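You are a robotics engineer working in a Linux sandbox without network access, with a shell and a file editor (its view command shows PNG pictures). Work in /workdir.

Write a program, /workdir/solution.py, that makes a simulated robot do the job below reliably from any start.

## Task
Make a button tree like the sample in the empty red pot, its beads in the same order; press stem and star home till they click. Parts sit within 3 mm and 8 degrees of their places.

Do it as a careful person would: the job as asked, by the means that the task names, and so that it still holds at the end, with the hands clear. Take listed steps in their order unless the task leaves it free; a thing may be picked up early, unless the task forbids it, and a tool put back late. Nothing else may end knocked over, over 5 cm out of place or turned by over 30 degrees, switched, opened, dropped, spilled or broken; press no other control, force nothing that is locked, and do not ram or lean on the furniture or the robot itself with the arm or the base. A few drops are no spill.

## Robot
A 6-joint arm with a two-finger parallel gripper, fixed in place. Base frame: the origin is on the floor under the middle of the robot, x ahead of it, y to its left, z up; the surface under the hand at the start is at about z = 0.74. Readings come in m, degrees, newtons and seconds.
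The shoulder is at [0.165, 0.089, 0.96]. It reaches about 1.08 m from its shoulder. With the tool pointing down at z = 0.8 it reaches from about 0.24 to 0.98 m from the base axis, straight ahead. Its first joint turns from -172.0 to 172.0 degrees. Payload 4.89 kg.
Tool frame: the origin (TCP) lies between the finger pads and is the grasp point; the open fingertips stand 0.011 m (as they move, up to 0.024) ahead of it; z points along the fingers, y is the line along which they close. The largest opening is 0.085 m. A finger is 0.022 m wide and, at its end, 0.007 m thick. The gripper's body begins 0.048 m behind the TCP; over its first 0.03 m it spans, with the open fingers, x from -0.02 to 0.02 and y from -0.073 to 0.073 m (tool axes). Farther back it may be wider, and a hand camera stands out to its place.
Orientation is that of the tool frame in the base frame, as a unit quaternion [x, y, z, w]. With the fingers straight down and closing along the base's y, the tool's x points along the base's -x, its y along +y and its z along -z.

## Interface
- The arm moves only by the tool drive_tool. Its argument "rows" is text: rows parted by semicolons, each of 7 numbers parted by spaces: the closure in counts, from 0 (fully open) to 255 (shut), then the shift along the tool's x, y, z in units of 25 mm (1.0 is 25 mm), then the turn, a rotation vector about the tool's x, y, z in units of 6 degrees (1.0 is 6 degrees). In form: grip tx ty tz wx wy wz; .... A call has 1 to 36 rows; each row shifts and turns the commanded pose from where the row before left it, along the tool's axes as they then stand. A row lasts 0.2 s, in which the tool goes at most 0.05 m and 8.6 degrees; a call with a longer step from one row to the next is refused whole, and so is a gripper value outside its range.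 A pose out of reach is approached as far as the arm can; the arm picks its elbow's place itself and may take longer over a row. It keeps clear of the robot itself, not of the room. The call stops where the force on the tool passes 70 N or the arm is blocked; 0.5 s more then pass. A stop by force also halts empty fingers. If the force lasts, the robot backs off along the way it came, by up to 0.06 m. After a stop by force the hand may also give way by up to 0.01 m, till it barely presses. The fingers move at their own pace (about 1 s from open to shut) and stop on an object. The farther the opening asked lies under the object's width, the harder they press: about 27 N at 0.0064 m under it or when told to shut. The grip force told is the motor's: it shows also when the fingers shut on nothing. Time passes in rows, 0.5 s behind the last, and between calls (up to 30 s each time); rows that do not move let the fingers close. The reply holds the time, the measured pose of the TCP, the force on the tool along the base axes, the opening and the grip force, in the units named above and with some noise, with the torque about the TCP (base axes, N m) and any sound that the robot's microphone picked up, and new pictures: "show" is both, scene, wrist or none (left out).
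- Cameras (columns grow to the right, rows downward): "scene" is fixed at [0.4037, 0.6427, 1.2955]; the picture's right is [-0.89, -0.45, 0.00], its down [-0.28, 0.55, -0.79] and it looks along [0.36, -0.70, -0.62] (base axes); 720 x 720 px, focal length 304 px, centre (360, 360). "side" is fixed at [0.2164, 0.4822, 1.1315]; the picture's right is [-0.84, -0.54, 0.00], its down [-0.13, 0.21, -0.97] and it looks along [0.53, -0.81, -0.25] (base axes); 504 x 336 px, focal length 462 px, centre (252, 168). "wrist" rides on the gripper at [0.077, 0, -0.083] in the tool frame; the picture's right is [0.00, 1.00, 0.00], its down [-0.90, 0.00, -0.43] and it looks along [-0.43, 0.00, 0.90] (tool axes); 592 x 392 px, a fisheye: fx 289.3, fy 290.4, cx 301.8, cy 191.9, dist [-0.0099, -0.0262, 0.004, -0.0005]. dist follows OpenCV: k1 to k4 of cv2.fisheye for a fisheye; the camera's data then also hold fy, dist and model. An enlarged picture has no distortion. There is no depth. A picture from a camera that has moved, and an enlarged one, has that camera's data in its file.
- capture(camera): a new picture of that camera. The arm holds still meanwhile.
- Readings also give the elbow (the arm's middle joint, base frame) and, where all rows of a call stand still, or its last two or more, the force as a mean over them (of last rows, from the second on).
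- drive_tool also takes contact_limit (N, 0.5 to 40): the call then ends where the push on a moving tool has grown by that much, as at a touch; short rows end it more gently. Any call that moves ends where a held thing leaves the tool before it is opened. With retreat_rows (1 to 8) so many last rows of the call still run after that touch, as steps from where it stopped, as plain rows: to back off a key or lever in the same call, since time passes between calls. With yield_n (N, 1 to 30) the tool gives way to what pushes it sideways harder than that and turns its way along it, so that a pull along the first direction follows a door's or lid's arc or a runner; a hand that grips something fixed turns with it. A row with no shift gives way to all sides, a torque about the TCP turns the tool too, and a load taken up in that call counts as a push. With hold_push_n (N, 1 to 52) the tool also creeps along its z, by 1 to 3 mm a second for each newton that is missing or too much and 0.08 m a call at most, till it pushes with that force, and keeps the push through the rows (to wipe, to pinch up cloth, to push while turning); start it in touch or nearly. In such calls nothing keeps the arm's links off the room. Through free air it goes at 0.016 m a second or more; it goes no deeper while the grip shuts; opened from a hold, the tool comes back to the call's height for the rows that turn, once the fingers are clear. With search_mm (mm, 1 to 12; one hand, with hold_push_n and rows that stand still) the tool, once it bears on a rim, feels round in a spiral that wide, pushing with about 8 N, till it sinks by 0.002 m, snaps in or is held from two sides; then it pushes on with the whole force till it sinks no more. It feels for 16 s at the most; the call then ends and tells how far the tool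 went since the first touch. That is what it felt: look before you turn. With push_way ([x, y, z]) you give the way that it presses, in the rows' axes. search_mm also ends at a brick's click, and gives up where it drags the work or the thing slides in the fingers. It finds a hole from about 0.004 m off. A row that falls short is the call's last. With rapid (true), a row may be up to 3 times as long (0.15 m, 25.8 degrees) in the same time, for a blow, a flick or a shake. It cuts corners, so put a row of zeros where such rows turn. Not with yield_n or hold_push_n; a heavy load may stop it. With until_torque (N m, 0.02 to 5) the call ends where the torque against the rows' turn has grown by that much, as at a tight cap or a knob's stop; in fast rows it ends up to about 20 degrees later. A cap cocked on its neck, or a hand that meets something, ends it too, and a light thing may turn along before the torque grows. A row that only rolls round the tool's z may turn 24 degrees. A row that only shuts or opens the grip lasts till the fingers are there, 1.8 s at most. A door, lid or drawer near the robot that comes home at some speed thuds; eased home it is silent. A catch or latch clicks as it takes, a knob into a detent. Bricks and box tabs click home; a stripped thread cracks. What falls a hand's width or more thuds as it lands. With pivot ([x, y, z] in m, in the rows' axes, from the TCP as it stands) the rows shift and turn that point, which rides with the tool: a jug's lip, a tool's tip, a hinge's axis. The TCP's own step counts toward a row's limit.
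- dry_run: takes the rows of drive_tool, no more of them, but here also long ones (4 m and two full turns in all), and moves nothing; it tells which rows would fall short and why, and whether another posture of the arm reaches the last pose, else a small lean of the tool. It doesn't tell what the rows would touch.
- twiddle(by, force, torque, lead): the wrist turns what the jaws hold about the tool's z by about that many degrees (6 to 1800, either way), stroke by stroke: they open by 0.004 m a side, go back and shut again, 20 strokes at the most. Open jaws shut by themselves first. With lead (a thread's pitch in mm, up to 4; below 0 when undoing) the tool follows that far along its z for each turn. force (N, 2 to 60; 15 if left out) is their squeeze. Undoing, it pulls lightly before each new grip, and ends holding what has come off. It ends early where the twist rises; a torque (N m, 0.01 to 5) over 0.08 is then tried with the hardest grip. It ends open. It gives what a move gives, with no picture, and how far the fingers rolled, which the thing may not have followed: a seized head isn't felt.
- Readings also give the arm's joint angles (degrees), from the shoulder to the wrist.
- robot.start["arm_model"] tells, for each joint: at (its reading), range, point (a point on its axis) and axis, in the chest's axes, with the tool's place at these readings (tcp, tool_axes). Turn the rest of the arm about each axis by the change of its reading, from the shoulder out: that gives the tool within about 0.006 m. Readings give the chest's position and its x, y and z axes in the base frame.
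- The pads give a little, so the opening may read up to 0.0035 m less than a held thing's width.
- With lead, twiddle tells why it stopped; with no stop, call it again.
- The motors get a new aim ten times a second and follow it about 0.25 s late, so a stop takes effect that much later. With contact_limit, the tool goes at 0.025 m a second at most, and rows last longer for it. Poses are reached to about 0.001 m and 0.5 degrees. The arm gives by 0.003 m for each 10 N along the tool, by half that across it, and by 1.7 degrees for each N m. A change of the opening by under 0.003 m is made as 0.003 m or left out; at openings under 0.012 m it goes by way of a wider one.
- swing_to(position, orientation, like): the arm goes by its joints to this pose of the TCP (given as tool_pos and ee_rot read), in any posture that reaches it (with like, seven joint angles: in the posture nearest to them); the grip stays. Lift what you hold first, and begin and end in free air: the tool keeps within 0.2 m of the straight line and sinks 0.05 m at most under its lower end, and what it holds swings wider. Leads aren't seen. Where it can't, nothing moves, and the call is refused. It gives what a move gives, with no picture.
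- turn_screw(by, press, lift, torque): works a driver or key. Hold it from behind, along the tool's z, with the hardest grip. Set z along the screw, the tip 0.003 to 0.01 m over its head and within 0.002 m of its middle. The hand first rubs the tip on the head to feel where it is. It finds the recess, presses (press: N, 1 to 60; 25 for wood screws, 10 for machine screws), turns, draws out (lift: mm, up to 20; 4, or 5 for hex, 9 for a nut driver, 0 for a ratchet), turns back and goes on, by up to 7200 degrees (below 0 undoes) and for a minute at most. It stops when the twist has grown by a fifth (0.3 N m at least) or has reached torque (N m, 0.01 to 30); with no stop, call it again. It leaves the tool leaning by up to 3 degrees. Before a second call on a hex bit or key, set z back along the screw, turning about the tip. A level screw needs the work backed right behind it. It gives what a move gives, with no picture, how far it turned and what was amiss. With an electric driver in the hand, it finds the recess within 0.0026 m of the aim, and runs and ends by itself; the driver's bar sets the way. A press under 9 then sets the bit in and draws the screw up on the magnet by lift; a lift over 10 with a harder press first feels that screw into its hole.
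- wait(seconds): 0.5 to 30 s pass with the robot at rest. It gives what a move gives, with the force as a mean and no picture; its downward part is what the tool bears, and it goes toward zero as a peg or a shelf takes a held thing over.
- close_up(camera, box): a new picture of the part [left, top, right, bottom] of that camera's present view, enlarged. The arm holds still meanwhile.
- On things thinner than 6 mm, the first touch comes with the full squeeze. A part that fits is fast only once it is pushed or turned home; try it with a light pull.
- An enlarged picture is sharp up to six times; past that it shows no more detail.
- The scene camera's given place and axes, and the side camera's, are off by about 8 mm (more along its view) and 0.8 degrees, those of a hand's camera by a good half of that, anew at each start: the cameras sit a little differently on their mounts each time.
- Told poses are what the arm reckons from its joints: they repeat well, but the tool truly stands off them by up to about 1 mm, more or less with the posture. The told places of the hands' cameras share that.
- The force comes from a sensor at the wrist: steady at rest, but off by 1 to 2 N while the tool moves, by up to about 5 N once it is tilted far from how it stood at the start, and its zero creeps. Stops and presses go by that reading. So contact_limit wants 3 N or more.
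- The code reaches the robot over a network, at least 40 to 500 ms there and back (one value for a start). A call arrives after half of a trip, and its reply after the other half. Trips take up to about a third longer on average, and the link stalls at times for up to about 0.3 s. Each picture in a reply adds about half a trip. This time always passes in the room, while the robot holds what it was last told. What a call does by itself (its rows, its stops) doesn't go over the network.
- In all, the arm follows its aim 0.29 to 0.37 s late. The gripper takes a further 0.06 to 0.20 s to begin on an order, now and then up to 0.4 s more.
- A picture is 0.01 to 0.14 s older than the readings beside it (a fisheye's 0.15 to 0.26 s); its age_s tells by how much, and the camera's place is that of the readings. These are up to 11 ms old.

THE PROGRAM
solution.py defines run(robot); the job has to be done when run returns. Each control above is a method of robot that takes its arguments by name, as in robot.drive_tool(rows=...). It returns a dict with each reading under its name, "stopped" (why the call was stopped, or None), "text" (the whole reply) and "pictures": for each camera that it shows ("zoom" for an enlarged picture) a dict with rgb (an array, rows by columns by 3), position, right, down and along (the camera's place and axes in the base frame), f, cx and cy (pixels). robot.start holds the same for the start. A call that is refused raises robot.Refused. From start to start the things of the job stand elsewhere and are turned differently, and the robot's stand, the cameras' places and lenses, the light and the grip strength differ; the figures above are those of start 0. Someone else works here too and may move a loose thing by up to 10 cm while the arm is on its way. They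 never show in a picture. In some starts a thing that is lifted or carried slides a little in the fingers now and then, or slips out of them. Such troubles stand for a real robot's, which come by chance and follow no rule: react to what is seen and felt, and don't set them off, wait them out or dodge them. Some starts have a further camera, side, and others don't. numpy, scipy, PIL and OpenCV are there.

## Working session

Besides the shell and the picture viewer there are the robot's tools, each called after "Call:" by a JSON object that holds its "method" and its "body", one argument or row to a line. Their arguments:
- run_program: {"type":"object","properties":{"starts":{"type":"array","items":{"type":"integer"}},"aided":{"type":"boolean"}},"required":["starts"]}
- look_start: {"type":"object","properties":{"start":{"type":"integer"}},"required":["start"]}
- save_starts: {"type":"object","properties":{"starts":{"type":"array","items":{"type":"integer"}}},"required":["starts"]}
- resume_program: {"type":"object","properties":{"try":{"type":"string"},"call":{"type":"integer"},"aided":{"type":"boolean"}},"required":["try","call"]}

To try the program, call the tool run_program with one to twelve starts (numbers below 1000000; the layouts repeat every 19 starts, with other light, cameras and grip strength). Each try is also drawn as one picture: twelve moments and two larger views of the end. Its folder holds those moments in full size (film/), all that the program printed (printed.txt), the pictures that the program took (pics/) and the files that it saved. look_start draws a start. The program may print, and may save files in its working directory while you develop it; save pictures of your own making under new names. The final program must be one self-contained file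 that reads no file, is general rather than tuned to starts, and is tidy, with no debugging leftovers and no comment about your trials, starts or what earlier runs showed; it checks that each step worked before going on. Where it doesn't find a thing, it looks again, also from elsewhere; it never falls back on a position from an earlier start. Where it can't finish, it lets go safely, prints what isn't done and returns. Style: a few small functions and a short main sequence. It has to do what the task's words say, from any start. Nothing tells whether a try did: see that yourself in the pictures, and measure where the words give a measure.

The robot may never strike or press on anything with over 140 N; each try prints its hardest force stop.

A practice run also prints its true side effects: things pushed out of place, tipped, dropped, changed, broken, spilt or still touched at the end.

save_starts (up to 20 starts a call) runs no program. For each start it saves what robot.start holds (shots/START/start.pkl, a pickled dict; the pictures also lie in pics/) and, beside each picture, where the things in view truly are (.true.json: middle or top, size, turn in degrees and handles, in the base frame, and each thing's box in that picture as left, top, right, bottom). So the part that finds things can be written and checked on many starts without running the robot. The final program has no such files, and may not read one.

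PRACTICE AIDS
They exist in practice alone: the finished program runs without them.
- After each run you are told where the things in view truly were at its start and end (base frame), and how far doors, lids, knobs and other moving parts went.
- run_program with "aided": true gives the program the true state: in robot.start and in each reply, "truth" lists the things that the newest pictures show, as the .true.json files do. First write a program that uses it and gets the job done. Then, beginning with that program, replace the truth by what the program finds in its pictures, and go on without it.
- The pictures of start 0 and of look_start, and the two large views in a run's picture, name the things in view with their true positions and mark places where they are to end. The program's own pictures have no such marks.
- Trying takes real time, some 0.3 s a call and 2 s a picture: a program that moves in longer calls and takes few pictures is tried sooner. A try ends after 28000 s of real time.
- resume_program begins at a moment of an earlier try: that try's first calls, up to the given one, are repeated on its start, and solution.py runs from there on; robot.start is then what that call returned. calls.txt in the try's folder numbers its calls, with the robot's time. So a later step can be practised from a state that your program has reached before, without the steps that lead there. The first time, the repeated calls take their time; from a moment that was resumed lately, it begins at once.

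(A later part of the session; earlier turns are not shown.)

```bash
cd /workdir && cat src/a_geometry.py src/c_hand.py src/e_room.py
```

```text
"""Builds a button tree like the sample: stem, reel, buttons and beads in turn, star.

A hand pose is (x, y, z, yaw, tilt): the fingers close along a level line, and lean by
`tilt` degrees toward the heading `yaw`. Lengths are metres unless they are marked mm.
"""
from dataclasses import dataclass
from functools import cached_property

import cv2
import numpy as np
from scipy import ndimage
from scipy.optimize import least_squares, linear_sum_assignment
from scipy.spatial.transform import Rotation

MM = 1e-3
UP = np.array([0.0, 0.0, 1.0])
UPRIGHT, FLIPPED = np.eye(3), np.diag([-1.0, 1.0, -1.0])
TABLE = 0.74


class Failed(Exception):
    """A step did not work; it may be tried again."""


class GiveUp(Exception):
    """The job cannot go on."""


# ---------------------------------------------------------------- geometry

def norm(v):
    return np.linalg.norm(v, axis=-1)


def unit(v):
    return v / (norm(v)[..., None] + 1e-12)


def apart(a, b):
    """Level distance between places."""
    return norm(np.asarray(a)[..., :2] - np.asarray(b)[..., :2])


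def at_height(place, z):
    return np.array([place[0], place[1], z])


def rotation(vector):
    return Rotation.from_rotvec(vector).as_matrix()


def heading(yaw):
    a = np.radians(yaw)
    return np.stack([np.cos(a), np.sin(a), np.zeros_like(a)], -1)


def yaw_of(v):
    return np.degrees(np.arctan2(v[..., 1], v[..., 0]))


def tool_axes(pose):
    """The tool's x, y and z as columns, for one pose or many."""
    pose = np.asarray(pose, float)
    ahead, tilt = heading(pose[..., 3]), np.radians(pose[..., 4:])
    y, z = np.cross(UP, ahead), ahead * np.sin(tilt) - UP * np.cos(tilt)
    return np.stack([np.cross(y, z), y, z], -1)


def posed(point, offset, yaw, tilt):
    """The poses that bring `offset` (tool frame) to `point`."""
    angles = np.stack(np.broadcast_arrays(yaw, tilt), -1).astype(float)
    pose = np.concatenate([np.zeros(angles.shape[:-1] + (3,)), angles], -1)
    pose[..., :3] = point - (tool_axes(pose) @ np.asarray(offset, float)[..., None])[..., 0]
    return pose


def shifted(pose, step):
    return pose + np.r_[step, 0, 0]


def wound(pose, yaw):
    """The same pose, with its yaw within half a turn of the given one."""
    return np.r_[pose[:3], yaw + (pose[3] - yaw + 180) % 360 - 180, pose[4]]


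def between(a, b, length, turn):
    """Poses from just after a up to b, at most `length` and `turn` apart."""
    count = int(max(norm(b[:3] - a[:3]) / length, norm(b[3:] - a[3:]) / turn)) + 1
    return np.linspace(a, b, count + 1)[1:]


# ---------------------------------------------------------------- the hand

CAMERA = np.array([0.077, 0.0, -0.083])  # tool frame
OPEN = 0.085


class Hand:
    """Moves by poses and keeps the latest readings."""

    def __init__(self, robot):
        self.robot, self.closure, self.clicks = robot, 0, 0
        self.load = None  # the thing held, placed in the tool frame
        self.picked_at, self.picked_gap = None, 0.0
        self.camera_error = np.zeros(6)  # shift and turn of the hand camera, tool frame
        self.read(robot.start)
        self.first_view = Picture(robot.start["pictures"]["wrist"], self)

    def read(self, reply):
        self.axes = Rotation.from_quat(reply["ee_rot"]).as_matrix()
        yaw = yaw_of(np.cross(self.axes[:, 1], UP))
        tilt = np.degrees(np.arctan2(self.axes[:, 2] @ heading(yaw), -self.axes[2, 2]))
        self.pose = np.r_[reply["tool_pos"], yaw, tilt]
        self.gap = reply["finger_gap"]
        self.stopped = "it leant on something" if "leant on" in reply["text"] else reply["stopped"]
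        self.clicks += "snap" in str(reply.get("heard"))

    def drive(self, steps, **options):
        rows = "; ".join(f"{self.closure} " + " ".join(f"{v:.4f}" for v in step) for step in steps)
        self.read(self.robot.drive_tool(rows=rows, **options))

    def follow(self, *corners, stride=0.035, turning=True, **options):
        """Goes straight from corner to corner; False if it was stopped on the way."""
        poses, last = [], wound(self.pose, corners[0][3])
        for corner in corners:
            poses += [*between(last, corner, stride, 7.5), corner]
            last = corner
        for part in np.array_split(poses, len(poses) // 34 + 1):
            place, axes, steps = self.pose[:3], self.axes, []
            for pose, new in zip(part, tool_axes(part)):
                turn = Rotation.from_matrix(axes.T @ new).as_rotvec(degrees=True) * turning
                steps.append([*((pose[:3] - place) @ axes / 0.025), *(turn / 6)])
                place, axes = pose[:3], new
            self.drive(steps + [[0] * 6] * 2, **options)
            if self.stopped:
                return False
        return True

    def shift(self, step, **options):
        return self.follow(shifted(self.pose, step), turning=False, **options)

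    def jaws(self, opening):
        self.closure = int(round(255 * (1 - min(opening, OPEN) / OPEN)))
        self.drive([[0] * 6])

    def look(self):
        return Picture(self.robot.capture(camera="wrist")["pictures"]["wrist"], self)

    def close_up(self, point, radius):
        """An enlarged picture of what lies within `radius` of the point."""
        view, local = self.first_view, (point - self.pose[:3]) @ self.axes
        view.place(self.camera_error)
        middle = view.project(view.tcp + view.tool @ local)
        half = np.clip(view.data["f"] * radius / norm(local - CAMERA), 50, 190)
        middle = np.clip(middle, half, view.size - half)
        box = [int(v) for v in (*(middle - half), *(middle + half))]
        return Picture(self.robot.close_up(camera="wrist", box=box)["pictures"]["zoom"], self)


# ---------------------------------------------------------------- the room and ways through it

CELL = 0.0025
CORNER = np.array([0.1, -0.9, TABLE])
GROUND = CORNER + CELL * np.insert(np.dstack(np.indices((480, 600))), 2, 0, axis=2)
SHOULDER = np.array([0.06, 0.0, 0.96])  # on the first joint's axis
UPPER_ARM, FOREARM = 0.425, 0.392
TALLEST = 0.26  # what stands on the table is lower than the hand is at the start
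SPREAD = 0.55  # how far from their middle the kit's parts are looked for
BLOCKED = 1e4  # the cost of a pose that touches something or is out of reach


@dataclass(eq=False)
class Thing:
    name: str
    shape: Shape
    place: np.ndarray
    axes: np.ndarray
    colour: np.ndarray = None

    @property
    def upright(self):
        return self.axes[2, 2] > 0.9

    def along(self, length):
        """The point on its axis that lies so far over its middle."""
        return self.place + length * self.axes[:, 2]

    def spine(self):
        reach = max(self.shape.half - self.shape.radius, 0)
        return self.along(np.linspace(-reach, reach, int(2 * reach / 0.02) + 2)[:, None])


def is_green(tint):
    return (tint[..., 1] > 0.43) & (tint[..., 1] > 1.3 * tint[..., 2])


def is_red(tint):
    return (tint[..., 1] < 0.295) & (tint[..., 0] > 0.39) & (tint[..., 1] < 1.2 * tint[..., 2])


def is_pale(tint):
    return norm(tint - 1 / 3) < 0.09


def is_wood(tint):
    return (tint[..., 0] > 0.38) & (tint[..., 0] < 0.55) & (tint[..., 2] < 0.29) & (tint[..., 1] > 0.28)


def is_gold(tint):
    return (tint[..., 2] < 0.17) & (tint[..., 1] > 0.28) & (tint[..., 0] > 0.45)


def arm_heading(wrist):
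    return yaw_of(wrist - SHOULDER) - np.degrees(np.arcsin(np.minimum(0.134 / apart(wrist, SHOULDER), 1)))


def arm_posture(tcp, axes):
    """Ball centres along wrist and forearm, and by how many degrees the joints keep off their ends."""
    x, y, z = np.moveaxis(axes, -1, 0)
    wrist = tcp - 0.242 * z
    out, left = heading(arm_heading(wrist)), heading(arm_heading(wrist) + 90)
    link = unit(np.cross(z, left))
    end = wrist - 0.1 * link - 0.127 * left
    ahead, rise = ((end - SHOULDER) * out).sum(-1), end[..., 2] - SHOULDER[2]
    cosine = (ahead ** 2 + rise ** 2 - UPPER_ARM ** 2 - FOREARM ** 2) / (2 * UPPER_ARM * FOREARM)
    bend = np.arccos(np.clip(cosine, -1, 1))
    lean = np.arctan2(ahead, rise) - np.arctan2(FOREARM * np.sin(bend), UPPER_ARM + FOREARM * np.cos(bend))
    elbow = SHOULDER + UPPER_ARM * (out * np.sin(lean)[..., None] + UP * np.cos(lean)[..., None])
    pitch = np.degrees(lean + bend + np.arctan2(link[..., 2], (link * out).sum(-1)))
    roll = np.degrees(np.arctan2((link * y).sum(-1), -(link * x).sum(-1)))
    off_body = np.maximum(22 - arm_heading(wrist), np.degrees(lean) + 10)
    spare = np.min([np.degrees(bend) - 14, 150 - np.degrees(bend), 215 - pitch, pitch - 20, 168 - abs(roll),
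                    60 - np.degrees(np.arcsin(abs((z * left).sum(-1)))), off_body], 0)
    forearm = [end + share * (elbow - end) for share in (-0.02, 0.1, 0.22, 0.35, 0.5, 0.7, 1)]
    balls = [wrist, wrist - 0.06 * link, wrist - 0.115 * link, end + 0.075 * left, *forearm]
    return np.stack(balls, -2), spare


ARM_RADII = [0.062, 0.048, 0.048, 0.048] + [0.072] * 7


def hand_balls(gap):
    """Balls (x, y, z, radius) in the tool frame that cover the fingers, the gripper and the camera."""
    tip, pad = finger_reach(gap), gap / 2
    finger = [(0.006, pad + 0.004, tip - 0.005, 0.006), (-0.006, pad + 0.004, tip - 0.005, 0.006),
              (0, pad + 0.005, tip - 0.02, 0.012), (0, pad + 0.013, tip - 0.043, 0.017),
              (0, 0.04 + 0.4 * pad, -0.058, 0.02)]
    body = [(0, 0, z, 0.043) for z in (-0.09, -0.12, -0.15, -0.19)]
    fittings = [(0.083, 0, -0.096, 0.023), (0.055, 0, -0.115, 0.015), (-0.043, 0, -0.11, 0.028)]
    return np.array(finger + [(x, -y, z, r) for x, y, z, r in finger] + body + fittings)


class Room:
    """The table's free top, the walls round it and what stands on it."""

    def __init__(self, first):
        ahead = GROUND[120:280, 280:440]
        self.table_colour = np.median(pixels(first.rgb, first.project(ahead))[first.shows(ahead)], 0)
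        self.things, self.mishaps, self.yaw = [], [], 0.0
        self.clutter = None  # what covered the table, apart from the kit, when the work began
        self.carve([first])
        covered = GROUND[self.taken]
        self.middle = np.percentile(covered[self.share(is_green, covered + 0.009 * UP) > 0.5], [10, 90], 0).mean(0)

    def tint(self, rgb):
        """A colour's shares of red, green and blue, with the light's own cast taken out."""
        relative = (rgb + 4.0) / (self.table_colour + 4)
        return relative / relative.sum(-1, keepdims=True)

    def bare_table(self, picture):
        rgb = cv2.GaussianBlur(picture.rgb.astype(np.float32), (0, 0), 0.8)
        off = self.tint(rgb) - 1 / 3
        alike = (norm(off) < 0.035) & (off[..., 1] > -0.009)
        light = rgb[..., 1] / np.median(rgb[..., 1][alike])
        alike &= (light > 0.25) & (light < 1.2 * ndimage.grey_opening(light, 15)) & (light < 1.5) & (rgb.max(-1) < 225)
        weight, green = (ndimage.gaussian_filter(v, 15) for v in (alike * 1.0, alike * off[..., 1]))
        bare = ndimage.binary_opening(alike & (off[..., 1] > green / (weight + 1e-6) - 0.0045))
        patches = ndimage.label(bare)[0]
        return (bare & (np.bincount(patches.ravel())[patches] > 300)).astype(np.float32)

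    def carve(self, pictures):
        """Space is free wherever some picture shows bare table through it."""
        self.views = [(picture, self.bare_table(picture)) for picture in pictures]
        labels = ndimage.label(self.is_free(GROUND + 0.006 * UP))[0]
        top = labels == np.argmax(np.bincount(labels[labels > 0]))
        rows, columns = top[top.sum(1) > 40], top.T[top.sum(0) > 40]
        near, right = (np.percentile(lines.argmax(1), 20) for lines in (columns, rows))
        far, left = (lines.shape[1] - np.percentile(lines[:, ::-1].argmax(1), 20) for lines in (columns, rows))
        low, high = CORNER[:2] + CELL * np.array([[near, right], [far, left]])
        within = ((GROUND[..., :2] > low + 0.005) & (GROUND[..., :2] < high - 0.008)).all(-1)
        self.low, self.high = low - 0.007, high + 0.004  # the blurred border does not count as bare
        self.taken = ndimage.binary_opening(within & (labels == 0), iterations=2)
        self.lids, self.field = [], None
        for thing in list(self.things):
            self.note(thing)

    def forget(self, *things):
        self.things = [other for other in self.things if other not in things]

    def note(self, thing):
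        """Takes a measured thing in place of its rough outline; of the star's holder, the foot stays."""
        self.forget(thing)
        self.things.append(thing)
        self.lids += [(spot, thing.shape.radius + 0.02, 0) for spot in thing.spine()
                      if thing.shape not in (STEM, STAR) or not thing.upright]
        if thing.shape is STAR and thing.upright:
            self.lids.append((thing.place, 0.1, thing.place[2] - STAR.half - TABLE))
        self.field = None

    def share(self, test, points):
        """In what share of the views the colour at each point passes the test."""
        shown = np.array([picture.shows(points) for picture, _ in self.views])
        passed = [test(self.tint(pixels(picture.rgb, picture.project(points)))) for picture, _ in self.views]
        return (shown & passed).sum(0) / (shown.sum(0) + 0.5)

    def is_free(self, points):
        return np.max([pixels(bare, picture.project(points)) for picture, bare in self.views], 0) > 0.5

    def unexplained(self, margin):
        """What covers the table farther than `margin` from all known things."""
        return self.taken & np.all([apart(GROUND, thing.place) > thing.shape.radius + margin for thing in self.things], 0)

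    def distance_field(self):
        """Distances to whatever covers the table and is not a known thing, in cells of 5 x 5 x 10 mm."""
        ground, column = GROUND[::2, ::2], self.taken[::2, ::2].copy()
        lid = np.full(column.shape, TALLEST)
        for place, radius, height in self.lids:
            lid[(apart(ground, place) < radius) & (lid > height)] = height
        solid = np.zeros(column.shape + (40,), bool)
        for level in range(40):
            column &= 0.01 * level < lid
            solid[..., level] = column
            column[column] = ~self.is_free(ground[column] + 0.01 * (level + 0.5) * UP)
        return ndimage.distance_transform_edt(~solid, sampling=(2 * CELL, 2 * CELL, 0.01))

    def clearance(self, points, ignore):
        """Distance from each point to the nearest wall or thing."""
        if self.field is None:
            self.field = self.distance_field()
        cells = (points - CORNER) / [2 * CELL, 2 * CELL, 0.01]
        room = ndimage.map_coordinates(self.field, np.moveaxis(cells, -1, 0), order=1, mode="nearest")
        x, y, z = np.moveaxis(points, -1, 0)
        room = np.min([room, self.high[0] - x, self.high[1] - y, y - self.low[1]], 0)
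        for thing in self.things:
            if thing not in ignore:
                top = thing.place[2] + thing.shape.depth(-thing.axes)
                for cx, cy, _ in [thing.place] if thing.upright else thing.spine():
                    beside = np.maximum(np.hypot(x - cx, y - cy) - thing.shape.radius, 0)
                    room = np.minimum(room, np.hypot(beside, np.maximum(z - top, 0)))
        return room

    def risk(self, poses, gap, load=None, ignore=(), margin=0.025):
        """A cost for each pose that grows near anything in the room, a joint's end or an earlier mishap."""
        balls = hand_balls(gap)
        if load:
            balls = np.vstack([balls, np.insert(load.spine(), 3, min(load.shape.radius, 0.02), axis=1)])
        tcp, axes = poses[..., :3], tool_axes(poses)
        arm, spare = arm_posture(tcp, axes)
        centres = np.concatenate([tcp[..., None, :] + balls[:, :3] @ np.swapaxes(axes, -1, -2), arm], -2)
        radii = np.r_[balls[:, 3], ARM_RADII]
        over_table = centres[..., 2] - TABLE + margin * (np.arange(len(radii)) < 10)
        room = np.minimum(self.clearance(centres, [load, *ignore]), over_table) - radii
        soft = 4 * (np.maximum(1 - room / margin, 0) ** 3).sum(-1) + 4 * np.maximum(1 - spare / 10, 0) ** 2
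        for pose in self.mishaps:
            soft = soft + 30 * ((norm(tcp - pose[:3]) < 0.03) & (axes[..., 2] @ tool_axes(pose)[:, 2] > 0.98))
        return soft + BLOCKED * ((room.min(-1) < 0) | (spare < 0))

    def way(self, start, goal, gap, load):
        """The corners of a clear path: up, across (by a detour if need be) and down."""
        start, goal = (wound(pose, arm_heading(pose[:3])) for pose in (start, goal))
        random, options = np.random.default_rng(0), []
        floor, tight = min(start[2], goal[2]), self.risk(start, gap, load) >= BLOCKED
        for trial in range(400):
            height = floor + (0.03 * trial if trial < 14 else random.uniform(0, 0.35))
            first, last = (shifted(pose, UP * max(height - pose[2], 0)) for pose in (start, goal))
            corners = [first, last, goal]
            if trial >= 14:
                corners.insert(1, (first + last) / 2 + random.normal(0, [0.12, 0.12, 0.04, 25, 15]))
                first[2], last[2] = (random.uniform(pose[2], max(height, pose[2])) for pose in (start, goal))
            poses = np.vstack([between(a, b, 0.012, 3) for a, b in zip([start, *corners], corners)])
            risks = self.risk(poses, gap, load, margin=0.04)
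            leaving = np.argmin(risks[:5] >= BLOCKED) if tight else 0
            options.append((risks.sum() + 0.5 * len(poses), risks[leaving:].max() >= BLOCKED, corners))
            _, blocked, corners = min(options, key=lambda option: option[0])
            if not blocked and trial in (13, 100, 399):
                return corners
        raise Failed("there is no clear way for the arm")
```

```bash
cd /workdir && cat lg.sh hooks.py inject.py; cat src/f_find.py
```

```text
#!/bin/bash
# lg.sh run [from] [to]
awk -v a=${2:-0} -v b=${3:-99999} '$1+0>=a && $1+0<=b && /^ *[0-9]+\.[0-9] /' runs/$1/log.txt | sed 's/stopped in row/row/; s/the force on the tool changed by as much as was asked/contact/; s/; the commanded pose[^h]*\(the row.s line, as far along as the tool got\|the measured one\)//; s/; the commanded pose now lies on the row.s line, as far along as the tool got//; s/; the commanded pose is now the measured one//; s/array//g; s/  */ /g' | grep -v " hover \| start_on call\| thread (\| pick (" | cut -c1-170

# ======== development hooks
import pickle, time, traceback, os
np.set_printoptions(precision=4,suppress=True,linewidth=170)
_S=dict(t=0,truth={},n=0,hand=None)
def LOG(*a):
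    with open('log.txt','a') as f: f.write('%6.1f '%_S['t']+' '.join(str(x) for x in a)+'\n')
def _name(sh):
    for k,v in globals().items():
        if v is sh: return k
    return 'B%d'%round(sh.radius*2000) if sh in BUTTONS else '?'
_TN={'POT':'pot','STEM':'tree stem','STAR':'tree star','BEAD':'barrel bead','REEL':'trunk reel'}
_read=Hand.read
def read(self,r):
    _read(self,r); _S['t']=r['time_s']; _S['hand']=self; self.force=np.array(r['wrist_force'])
    for l in r['text'].split('\n'):
        if 'leant' in l or 'out of reach' in l: LOG('  NOTE',l); print('NOTE',_S['t'],l[:120])
    if r['stopped'] or r.get('heard'): LOG('  stop:',r['stopped'],'heard',r.get('heard'),'F',self.force,'pose',self.pose,'gap',self.gap)
Hand.read=read
class _Spy:
    def __init__(s,r): s.r=r; s.start=r.start; s.Refused=r.Refused
    def __getattr__(s,k):
        def f(**kw):
            out=getattr(s.r,k)(**kw); _S['calls']=_S.get('calls',0)+1
            if out.get('truth'): _S['truth']=out['truth']
            return out
        return f
_fit=fit
def fit(picture,shape,place,axes,freedom,keep=None):
    p,R,m=_fit(picture,shape,place,axes,freedom,keep); _S['n']+=1; nm=_name(shape); tr=''
    c=[t for t in _S['truth'] if _TN.get(nm,'tree button') in t['name']]
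    if c:
        t=min(c,key=lambda t:norm(p-t['centre'])); tr='ERR %s tilt %s'%(((p-t['centre'])*1e3).round(1),t['tilt'])
    LOG('  fit#%d %s m=%.2f at %s moved %s ax %s'%(_S['n'],nm,m,p,((p-place)*1e3).round(1),np.degrees(R[:2,2]).round(1)),tr)
    im=picture.rgb[:,:,::-1].copy(); pts,_=shape.edges((picture.eye-p)@R); P=p+pts@R.T
    P=P[picture.shows(P)&(keep(pts) if keep else True)]
    for u,v in picture.project(P): cv2.circle(im,(int(u*16),int(v*16)),10,(255,255,0),-1,cv2.LINE_AA,4)
    cv2.putText(im,'#%d %s %.2f'%(_S['n'],nm,m),(5,25),0,0.8,(0,0,255),2)
    cv2.imwrite('fit%03d.jpg'%_S['n'],im,[1,80])
    _S.setdefault('fits',[]).append(dict(n=_S['n'],shape=nm,place=place,axes=axes,freedom=freedom,out=(p,R,m),tcp=picture.tcp,tool=picture.tool,gap=picture.gap,err=_S['hand'].camera_error,call=_S['calls'],data={k:v for k,v in picture.data.items() if k!='rgb'}))
    return p,R,m
def _wrap(name):
    f=globals()[name]
    def g(*a,**k):
        LOG(name,*[(x.name,x.place) if isinstance(x,Thing) else x for x in a if not isinstance(x,(Hand,Room,Picture,tuple,list,Shape,set)) and not callable(x) and np.size(x)<8],'call',_S.get('calls'))
        try: out=f(*a,**k)
        except (Failed,GiveUp) as e: LOG('!!!',name,'Failed:',e); raise
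        if name in('read_tree',): LOG('   ->',None if out is None else np.round(out,2).tolist())
        if name=='identify' and out: LOG('   ->',out.name,out.colour.round(2),out.axes[:,2].round(2))
        if name=='sits_on' and not out: LOG('   -> NOT ON')
        if name=='lower': LOG('   -> foot off',((foot_of_load(a[0])-a[1])*1e3).round(1),'F',a[0].force)
        if name=='calibrate': LOG('   ->',a[0].camera_error*1e3,a[2].place)
        if name=='survey': LOG('   ->',a[1].low,a[1].high,a[1].middle); _S['room']=a[1]
        return out
    globals()[name]=g
for _n in 'go survey calibrate identify read_tree pick add start_on find_again find_fallen_stem look_at_top check_tree lower press_home press_from_top set_down lay_aside makeshift_grasp sits_on straighten put_on withdraw'.split():
    if _n in globals(): _wrap(_n)
_run=run
def run(robot):
    t=time.process_time()
    try: _run(_Spy(robot))
    except Exception as e: LOG(traceback.format_exc()); print("CRASH",repr(e))
    finally:
        LOG('END cpu',round(time.process_time()-t),'calls',_S.get('calls')); pickle.dump(_S.get('fits'),open('fits.pkl','wb'))

# ======== development: deliberate drops
_POS=@POS@
_MODES=@MODES@
_I=dict(mode='',done=[],arm=None,rng=None)
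_drive=Hand.drive
def drive(self,steps,**o):
    if _I['arm'] is None or not self.load: return _drive(self,steps,**o)
    if _I['arm']>=len(steps): _I['arm']-=len(steps); return _drive(self,steps,**o)
    k=_I['arm']; _I['arm']=None; op=int(round(255*(1-min(self.gap+0.012,OPEN)/OPEN)))
    LOG('  INJECT drop at row',k,'of',len(steps),self.load.name)
    rows='; '.join(f"{self.closure if i<k else op} "+' '.join(f'{v:.4f}' for v in s) for i,s in enumerate(steps[:k+4]))
    self.read(self.robot.drive_tool(rows=rows)); _drive(self,[[0]*6]); self.stopped='injected'
Hand.drive=drive
_put_on=put_on
def put_on(hand,room,tree,thing):
    if thing not in _I['done'] and thing.name in _I['mode']:
        _I['done'].append(thing); _I['arm']=int(_I['rng'].integers(4,36))
    try: return _put_on(hand,room,tree,thing)
    finally: _I['arm']=None
_add=add
def add(hand,room,tree,thing):
    if 'flip' in _I['mode'] and thing.name=='button': thing.axes=rotation([0,np.pi,0])
    try: return _add(hand,room,tree,thing)
    finally:
        if 'only' in _I['mode'] and thing.name=='stem': raise Failed('test over')
_run2=run
def run(robot):
    p=np.array(robot.start['tool_pos']); s=min(_POS,key=lambda s:norm(p-_POS[s])); _I['mode']=_MODES.get(s,''); _I['rng']=np.random.default_rng(int(p[0]*1e4)+@SEED@)
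    LOG('MODE',s,_I['mode']); _run2(robot)
# ---------------------------------------------------------------- finding things

NAMES = {STEM: "stem", REEL: "reel", BEAD: "bead", STAR: "star"}
GOOD, FAIR, SURE = 0.3, 0.4, 0.5  # shares of matching edges; the less is known of a thing, the more it takes
OVERVIEW = np.array([0.5, 0.0, 1.18, 0.0, 15.0])
LEANS = np.arange(-60, 61, 5.0)
YAWS, TILTS = (a.ravel() for a in np.meshgrid(np.arange(-180, 171, 10.0), LEANS))
RING = heading(np.arange(0, 360, 30.0))
COLUMN = np.linspace(0, 1, 10)[:, None] * UP

# What the tall things look like from afar: colours, and where they are from the thing's foot.
RED_RIM = is_red, 0.0425 * RING + 0.046 * UP
EMPTY_POT_MARKS = RED_RIM, (is_pale, 0.02 * RING + 0.046 * UP)
SAMPLE_MARKS = RED_RIM, (is_green, 0.075 * UP + 0.1 * COLUMN)
STAR_MARKS = (is_gold, 0.035 * UP + 0.025 * COLUMN),


def go(hand, room, goal):
    """Travels round whatever is in the way."""
    arrived = hand.follow(*room.way(hand.pose, goal, hand.gap, hand.load))
    check_hold(hand)
    if not arrived or norm(hand.pose[:3] - goal[:3]) > 0.005:
        room.mishaps += [hand.pose, goal]
        raise Failed(f"the arm was held up ({hand.stopped})")


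def check_hold(hand):
    if hand.load and hand.gap < hand.picked_gap - 0.004:
        name, hand.load = hand.load.name, None
        raise Failed(f"the {name} slipped out")


def cheapest(options, costs, what):
    if costs.min() >= BLOCKED:
        raise Failed(f"the arm has no room to {what}")
    return options[np.argmin(costs)]


def face(hand, room, point, distance, yaw, tilt, side=15.0):
    """Brings the camera to that distance from the point, as nearly as it can with this yaw and tilt."""
    sight = np.array([-np.sin(np.radians(side)), 0, np.cos(np.radians(side))])
    poses = posed(point, CAMERA + distance * sight, YAWS, TILTS)
    lines = point - (tool_axes(poses) @ sight)[:, None] * np.linspace(0.08, distance, 20)[:, None]
    costs = room.risk(poses, hand.gap, hand.load, margin=0.04) + 20 * (room.clearance(lines, ()).min(1) < 0.008)
    costs += (norm(heading(YAWS) - heading(yaw)) / 0.6) ** 2 + ((TILTS - tilt) / 8) ** 2
    go(hand, room, cheapest(poses, costs, "look"))


def survey(hand, room, yaw=0.0):
    """Maps the table anew from six places; till the next map, things are looked at with this yaw."""
    go(hand, room, OVERVIEW)
    pictures, room.yaw = [hand.look()], yaw
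    near_edge = np.array([room.low[0] + 0.08, room.middle[1], TABLE])
    for spot in [near_edge, *(room.middle + 0.18 * heading(np.array([220.0, 320, 40, 140]) - yaw))]:
        face(hand, room, spot, 0.48, yaw, tilt=-20 if spot is near_edge else -10)
        pictures.append(hand.look())
    room.carve(pictures)


def search(hand, room, what, finder, *details, afresh=False):
    """Runs the finder on the map, and on new maps from other sides till it has a result."""
    for yaw in (0.0, -40.0, 40.0):
        try:
            if yaw or afresh:
                survey(hand, room, yaw)
            if found := finder(hand, room, *details):
                return found
        except Failed as trouble:
            print(f"Looking again: {trouble}.")
    raise GiveUp(f"{what} cannot be found")


def likeliest(room, marks):
    """The three spots on the table, clear of known pots, that best show the marks."""
    spots = GROUND[room.taken & (apart(GROUND, room.middle) < SPREAD)]
    scores = np.prod([room.share(test, spots[:, None] + offsets).mean(1) for test, offsets in marks], 0)
    for pot in (thing for thing in room.things if thing.shape is POT):
        scores[apart(spots, pot.place) < 0.06] = 0
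    for _ in range(3):
        if scores.max() > 0.08:
            near = apart(spots, spots[np.argmax(scores)])
            yield spots[(near < 0.03) & (scores > 0.93 * scores.max())].mean(0)
            scores[near < 0.06] = 0


def measure(hand, thing, freedom, slack=0.016, enough=GOOD):
    """Looks closely where the thing should be and corrects its place; False if it is not there."""
    head = STEM.half - 0.012 if thing.shape is STEM else 0
    picture = hand.close_up(thing.along(head), thing.shape.radius + slack)
    place, axes, match = fit(picture, thing.shape, thing.place, thing.axes, freedom,
                             keep=lambda points: points[:, 2] > head - (0.015 if head else 1))
    if match > enough:
        thing.place, thing.axes = place, axes
    return match > enough


def find_pot(hand, room, marks):
    for spot in likeliest(room, marks):
        pot = Thing("pot", POT, spot + POT.half * UP, UPRIGHT)
        face(hand, room, pot.place, 0.42, room.yaw, tilt=10)
        if measure(hand, pot, level(0.012) + slides(UP * 0.003), slack=0.04):
            pot.place[2] = TABLE + POT.half
            return pot


def calibrate(hand, room, pot):
    """Finds how the camera sits on the hand, and the pot's place; False if the views of the pot disagree."""
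    pictures, sightings = [], []
    for yaw, tilt, distance, side in ((0, 0, 0.33, 25), (0, 25, 0.22, 25), (-70, -20, 0.27, 8), (-130, 15, 0.22, 10),
                                      (0, -25, 0.17, 25), (70, 10, 0.2, 20), (130, -20, 0.3, 30)):
        face(hand, room, pot.place, distance, yaw, tilt, side)
        pictures.append(hand.close_up(pot.place, 0.075))
        place, _, match = fit(pictures[-1], POT, pot.place, UPRIGHT, slides(*UPRIGHT * 0.009))
        sightings.append((place - pictures[-1].eye) @ pictures[-1].axes)
        if match < GOOD:
            return False

    def misfit(guess):
        for picture in pictures:
            picture.place(guess[:6])
        seen = np.array([(guess[6:] - picture.eye) @ picture.axes for picture in pictures])
        off = (seen - sightings) / [0.3 * MM, 0.3 * MM, 0.5 * MM]
        return np.r_[off.ravel(), guess[:3] / (5 * MM), guess[3:6] / 0.01, (guess[8] - TABLE - POT.half) / MM]

    result = least_squares(misfit, np.r_[hand.camera_error, pot.place])
    if abs(result.fun[:-7]).max() > 4:
        return False
    hand.camera_error, pot.place = result.x[:6], at_height(result.x[6:], TABLE + POT.half)
    for picture, _ in room.views:
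        picture.place(hand.camera_error)
    room.carve([picture for picture, _ in room.views])
    return True


def find_empty_pot(hand, room):
    pot = find_pot(hand, room, EMPTY_POT_MARKS)
    if pot:
        room.note(pot)
        if calibrate(hand, room, pot):
            return pot
        room.forget(pot)


def find_star(hand, room):
    for spot in likeliest(room, STAR_MARKS):
        place = spot + (0.026 + STAR.half) * UP
        face(hand, room, place, 0.33, room.yaw, tilt=15)
        picture, freedom = hand.close_up(place, 0.04), level(0.004) + turns(UP * 0.2)
        place, axes, match = best_fit(fit(picture, STAR, place, axes, freedom) for axes in spun(UPRIGHT, 180))
        if match > SURE:
            return Thing("star", STAR, place, axes)


def find_stem(hand, room):
    """The stem stands in one holder with the star, before one of its faces."""
    star = find_star(hand, room)
    for side in (0.052, -0.052) if star else ():
        stem = Thing("stem", STEM, at_height(star.place + side * star.axes[:, 1], TABLE + 0.006 + STEM.half), UPRIGHT)
        face(hand, room, stem.along(STEM.half), 0.22, room.yaw, tilt=10)
        if measure(hand, stem, level(0.003), enough=FAIR):
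            return stem


def spun(axes, span):
    """The axes, turned about the vertical in steps of 30 degrees."""
    return [rotation(UP * turn) @ axes for turn in np.radians(np.arange(0, span, 30))]


def fallen(shape):
    """The ways other than its own in which a part can lie."""
    if shape is STAR:
        turned = [(0, 0, 0), (94, 0, 0), (0, 72, 0), (0, 144, 0)]
        return [axes for turn in np.radians(turned) for axes in spun(rotation(turn), 360)]
    on_side = rotation([0, np.pi / 2, 0])
    return spun(on_side, 360) + [FLIPPED] if shape in BUTTONS else spun(on_side, 180)


def bead_colour(room, picture, middle, heights):
    """The colour of a bead's near side at these heights above its middle, without its glare."""
    ways = heading(yaw_of(picture.eye - middle) + np.linspace(-60, 60, 13))
    points = np.vstack([middle + np.sqrt(0.01 ** 2 - z ** 2) * ways + z * UP for z in heights])
    return room.tint(np.percentile(pixels(picture.rgb, picture.project(points)), 20, 0))


def best_guess(picture, guesses, freedom):
    """Fits each (shape, place, axes) and returns the best as a thing, with its match.

    A round part that is not upright shows fewer edges, which fit more easily, so it counts less.
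    """
    fits = []
    for shape, place, axes in guesses:
        place, axes, match = fit(picture, shape, place, axes, freedom)
        thing = Thing(NAMES.get(shape, "button"), shape, place, axes)
        fits.append((thing, match if thing.upright or shape is STAR else 0.85 * match))
    return max(fits, key=lambda result: result[1])


def identify(hand, room, spot, guesses):
    """The part at the spot, if one of the guesses (shape, axes) fits it."""
    face(hand, room, spot, 0.33, room.yaw, tilt=5)
    picture = hand.close_up(spot + 0.008 * UP, max(shape.radius for shape, _ in guesses) + 0.022)
    guesses = [(shape, spot + shape.depth(axes) * UP, axes) for shape, axes in guesses]
    part, match = best_guess(picture, guesses, level(0.005) + turns(UP * 0.15))
    part.colour = bead_colour(room, picture, part.place, (0.002, 0.004, 0.006))
    if match > (FAIR if part.shape is BEAD or not part.upright else SURE):
        return part


def unknown_blobs(room, covered, near):
    """(spot, upright parts that are of its size) for the round patches that are not known yet, the nearest first."""
    inside = ndimage.gaussian_filter(ndimage.distance_transform_edt(covered), 1) * CELL
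    peaks = (inside == ndimage.maximum_filter(inside, 9)) & (inside > 0.003)
    for spot, radius in sorted(zip(GROUND[peaks], inside[peaks] + 0.001), key=lambda blob: apart(blob[0], near)):
        if not any(apart(spot, thing.place) < thing.shape.radius + 0.003 for thing in room.things):
            yield spot, [shape for shape in (REEL, BEAD, *BUTTONS) if -0.008 < shape.radius - radius < 0.01]


def find_parts(hand, room, wanted):
    """Notes parts of the wanted shapes and strikes them off that list; True once it is empty."""
    for spot, shapes in unknown_blobs(room, room.taken, room.middle):
        if apart(spot, room.middle) < SPREAD and any(shape in wanted for shape in shapes):
            part = identify(hand, room, spot, [(shape, UPRIGHT) for shape in shapes])
            if part and part.shape in wanted:
                room.note(part)
                wanted.remove(part.shape)
    return not wanted


def find_lost_part(hand, room, thing, tree):
    """Tries the newly covered spots that have the thing's colour, then the tree's ledges, however it may lie there."""
    test = {STAR: is_gold, REEL: is_wood, BEAD: lambda tint: norm(tint - thing.colour) < 0.12}.get(thing.shape, is_green)

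    def shows_colour(spot):
        return room.share(test, spot + 0.008 * UP + np.vstack([0.004 * RING, 0.008 * RING])).mean()

    spots = list(unknown_blobs(room, room.unexplained(0) & ~room.clutter, thing.place))
    for ledge in [tree[0], *[part for part in tree if part.shape in BUTTONS][-1:]]:
        radii = np.linspace(0.012, ledge.shape.radius, 6)[:, None, None]
        spots.append((max((ledge.along(ledge.shape.half) + radii * RING).reshape(-1, 3), key=shows_colour), []))
    for spot, shapes in spots:
        if shows_colour(spot) > 0.1:
            guesses = [(shape, UPRIGHT) for shape in {*shapes, thing.shape}]
            part = identify(hand, room, spot, guesses + [(thing.shape, axes) for axes in fallen(thing.shape)])
            if part and part.shape is thing.shape and (part.shape is not BEAD or test(part.colour)):
                return part


def find_fallen_stem(hand, room):
    """Looks for a wooden line on the table: from above for its place, then from the side for its slope."""
    wood, scores = room.share(is_wood, GROUND + 0.006 * UP).astype(np.float32), []
    ways, offsets = heading(np.arange(0, 180, 3.0)), (GROUND[:81, :81] - GROUND[40, 40])
    for way in ways:
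        line = (abs(offsets @ way) < STEM.half) * np.exp(-(offsets @ np.cross(UP, way) / 0.005) ** 2)
        beside = (abs(offsets @ way) < STEM.half) * np.exp(-(offsets @ np.cross(UP, way) / 0.02) ** 2)
        scores.append(cv2.filter2D(wood, -1, line / line.sum() - beside / beside.sum()))
    scores = np.array(scores)
    for _ in range(3):
        turn, *cell = np.unravel_index(np.argmax(scores), scores.shape)
        place, way = GROUND[tuple(cell)] + STEM.radius * UP, ways[turn]
        scores[:, apart(GROUND, place) < 0.1] = 0
        across = np.cross(UP, way)
        face(hand, room, place, 0.36, room.yaw, tilt=-15)
        picture, freedom = hand.close_up(place, 0.12), slides(way * 0.012, across * 0.004, UP * 0.003) + turns(UP * 0.03)
        place, axes, match = best_fit(fit(picture, STEM, place, rotation(across * end), freedom)
                                      for end in (-np.pi / 2, np.pi / 2))
        face(hand, room, place, 0.33, yaw=yaw_of(across * np.sign(across[0])), tilt=25)
        freedom = slides(way * 0.003, across * 0.001, UP * 0.004) + turns(across * 0.05, UP * 0.005)
        place, axes, match = fit(hand.close_up(place, 0.11), STEM, place, axes, freedom)
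        if match > GOOD:
            return Thing("stem", STEM, place, axes)


def find_loose(hand, room, thing, tree):
    if thing.shape is STEM:
        return find_stem(hand, room) or find_fallen_stem(hand, room)
    return thing.shape is STAR and find_star(hand, room) or find_lost_part(hand, room, thing, tree)


def find_again(hand, room, thing, tree):
    """Searches the table for a thing that is not where it was."""
    found = search(hand, room, f"the {thing.name}", find_loose, thing, tree, afresh=True)
    thing.place, thing.axes = found.place, found.axes
    room.note(thing)


# ---------------------------------------------------------------- reading a tree

LAYERS = [REEL] + [shape for disc in BUTTONS for shape in (disc, BEAD)]
SEATS = TABLE + 2 * POT.half + np.cumsum([2 * shape.half for shape in LAYERS]) - [shape.half for shape in LAYERS]


def read_tree(hand, room, pot, yaw):
    """Looks at a whole tree from the side: its beads' colours from the bottom up, if all buttons sit right."""
    middle = at_height(pot.place, SEATS[4])
    face(hand, room, middle, 0.3, yaw, tilt=55)
    picture, colours = hand.close_up(middle, 0.11), []
    for shape, seat in zip(LAYERS[1::2], SEATS[1::2]):
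        place, _, match = fit(picture, shape, at_height(middle, seat), UPRIGHT, level(0.002) + slides(UP * 0.002),
                              keep=lambda points: norm(points[:, :2]) > shape.radius - 0.004)
        if match < GOOD or abs(place[2] - seat) > 0.005:
            return None
        colours.append(bead_colour(room, picture, place + (shape.half + BEAD.half) * UP, (-0.004, -0.003, -0.002)))
    return colours


def alike(colours, beads):
    """The beads, in the order that matches these colours best."""
    unlike = norm(np.array(colours)[:, None] - [bead.colour for bead in beads])
    return [beads[k] for k in linear_sum_assignment(unlike ** 2)[1]]


def beads_like(hand, room, sample):
    """The loose beads, in the order of the sample's."""
    beads = [thing for thing in room.things if thing.shape is BEAD]
    for yaw in yaw_of(sample.place - SHOULDER) + np.array([0, -30, 30]):
        if colours := read_tree(hand, room, sample, yaw):
            return alike(colours, beads)
```

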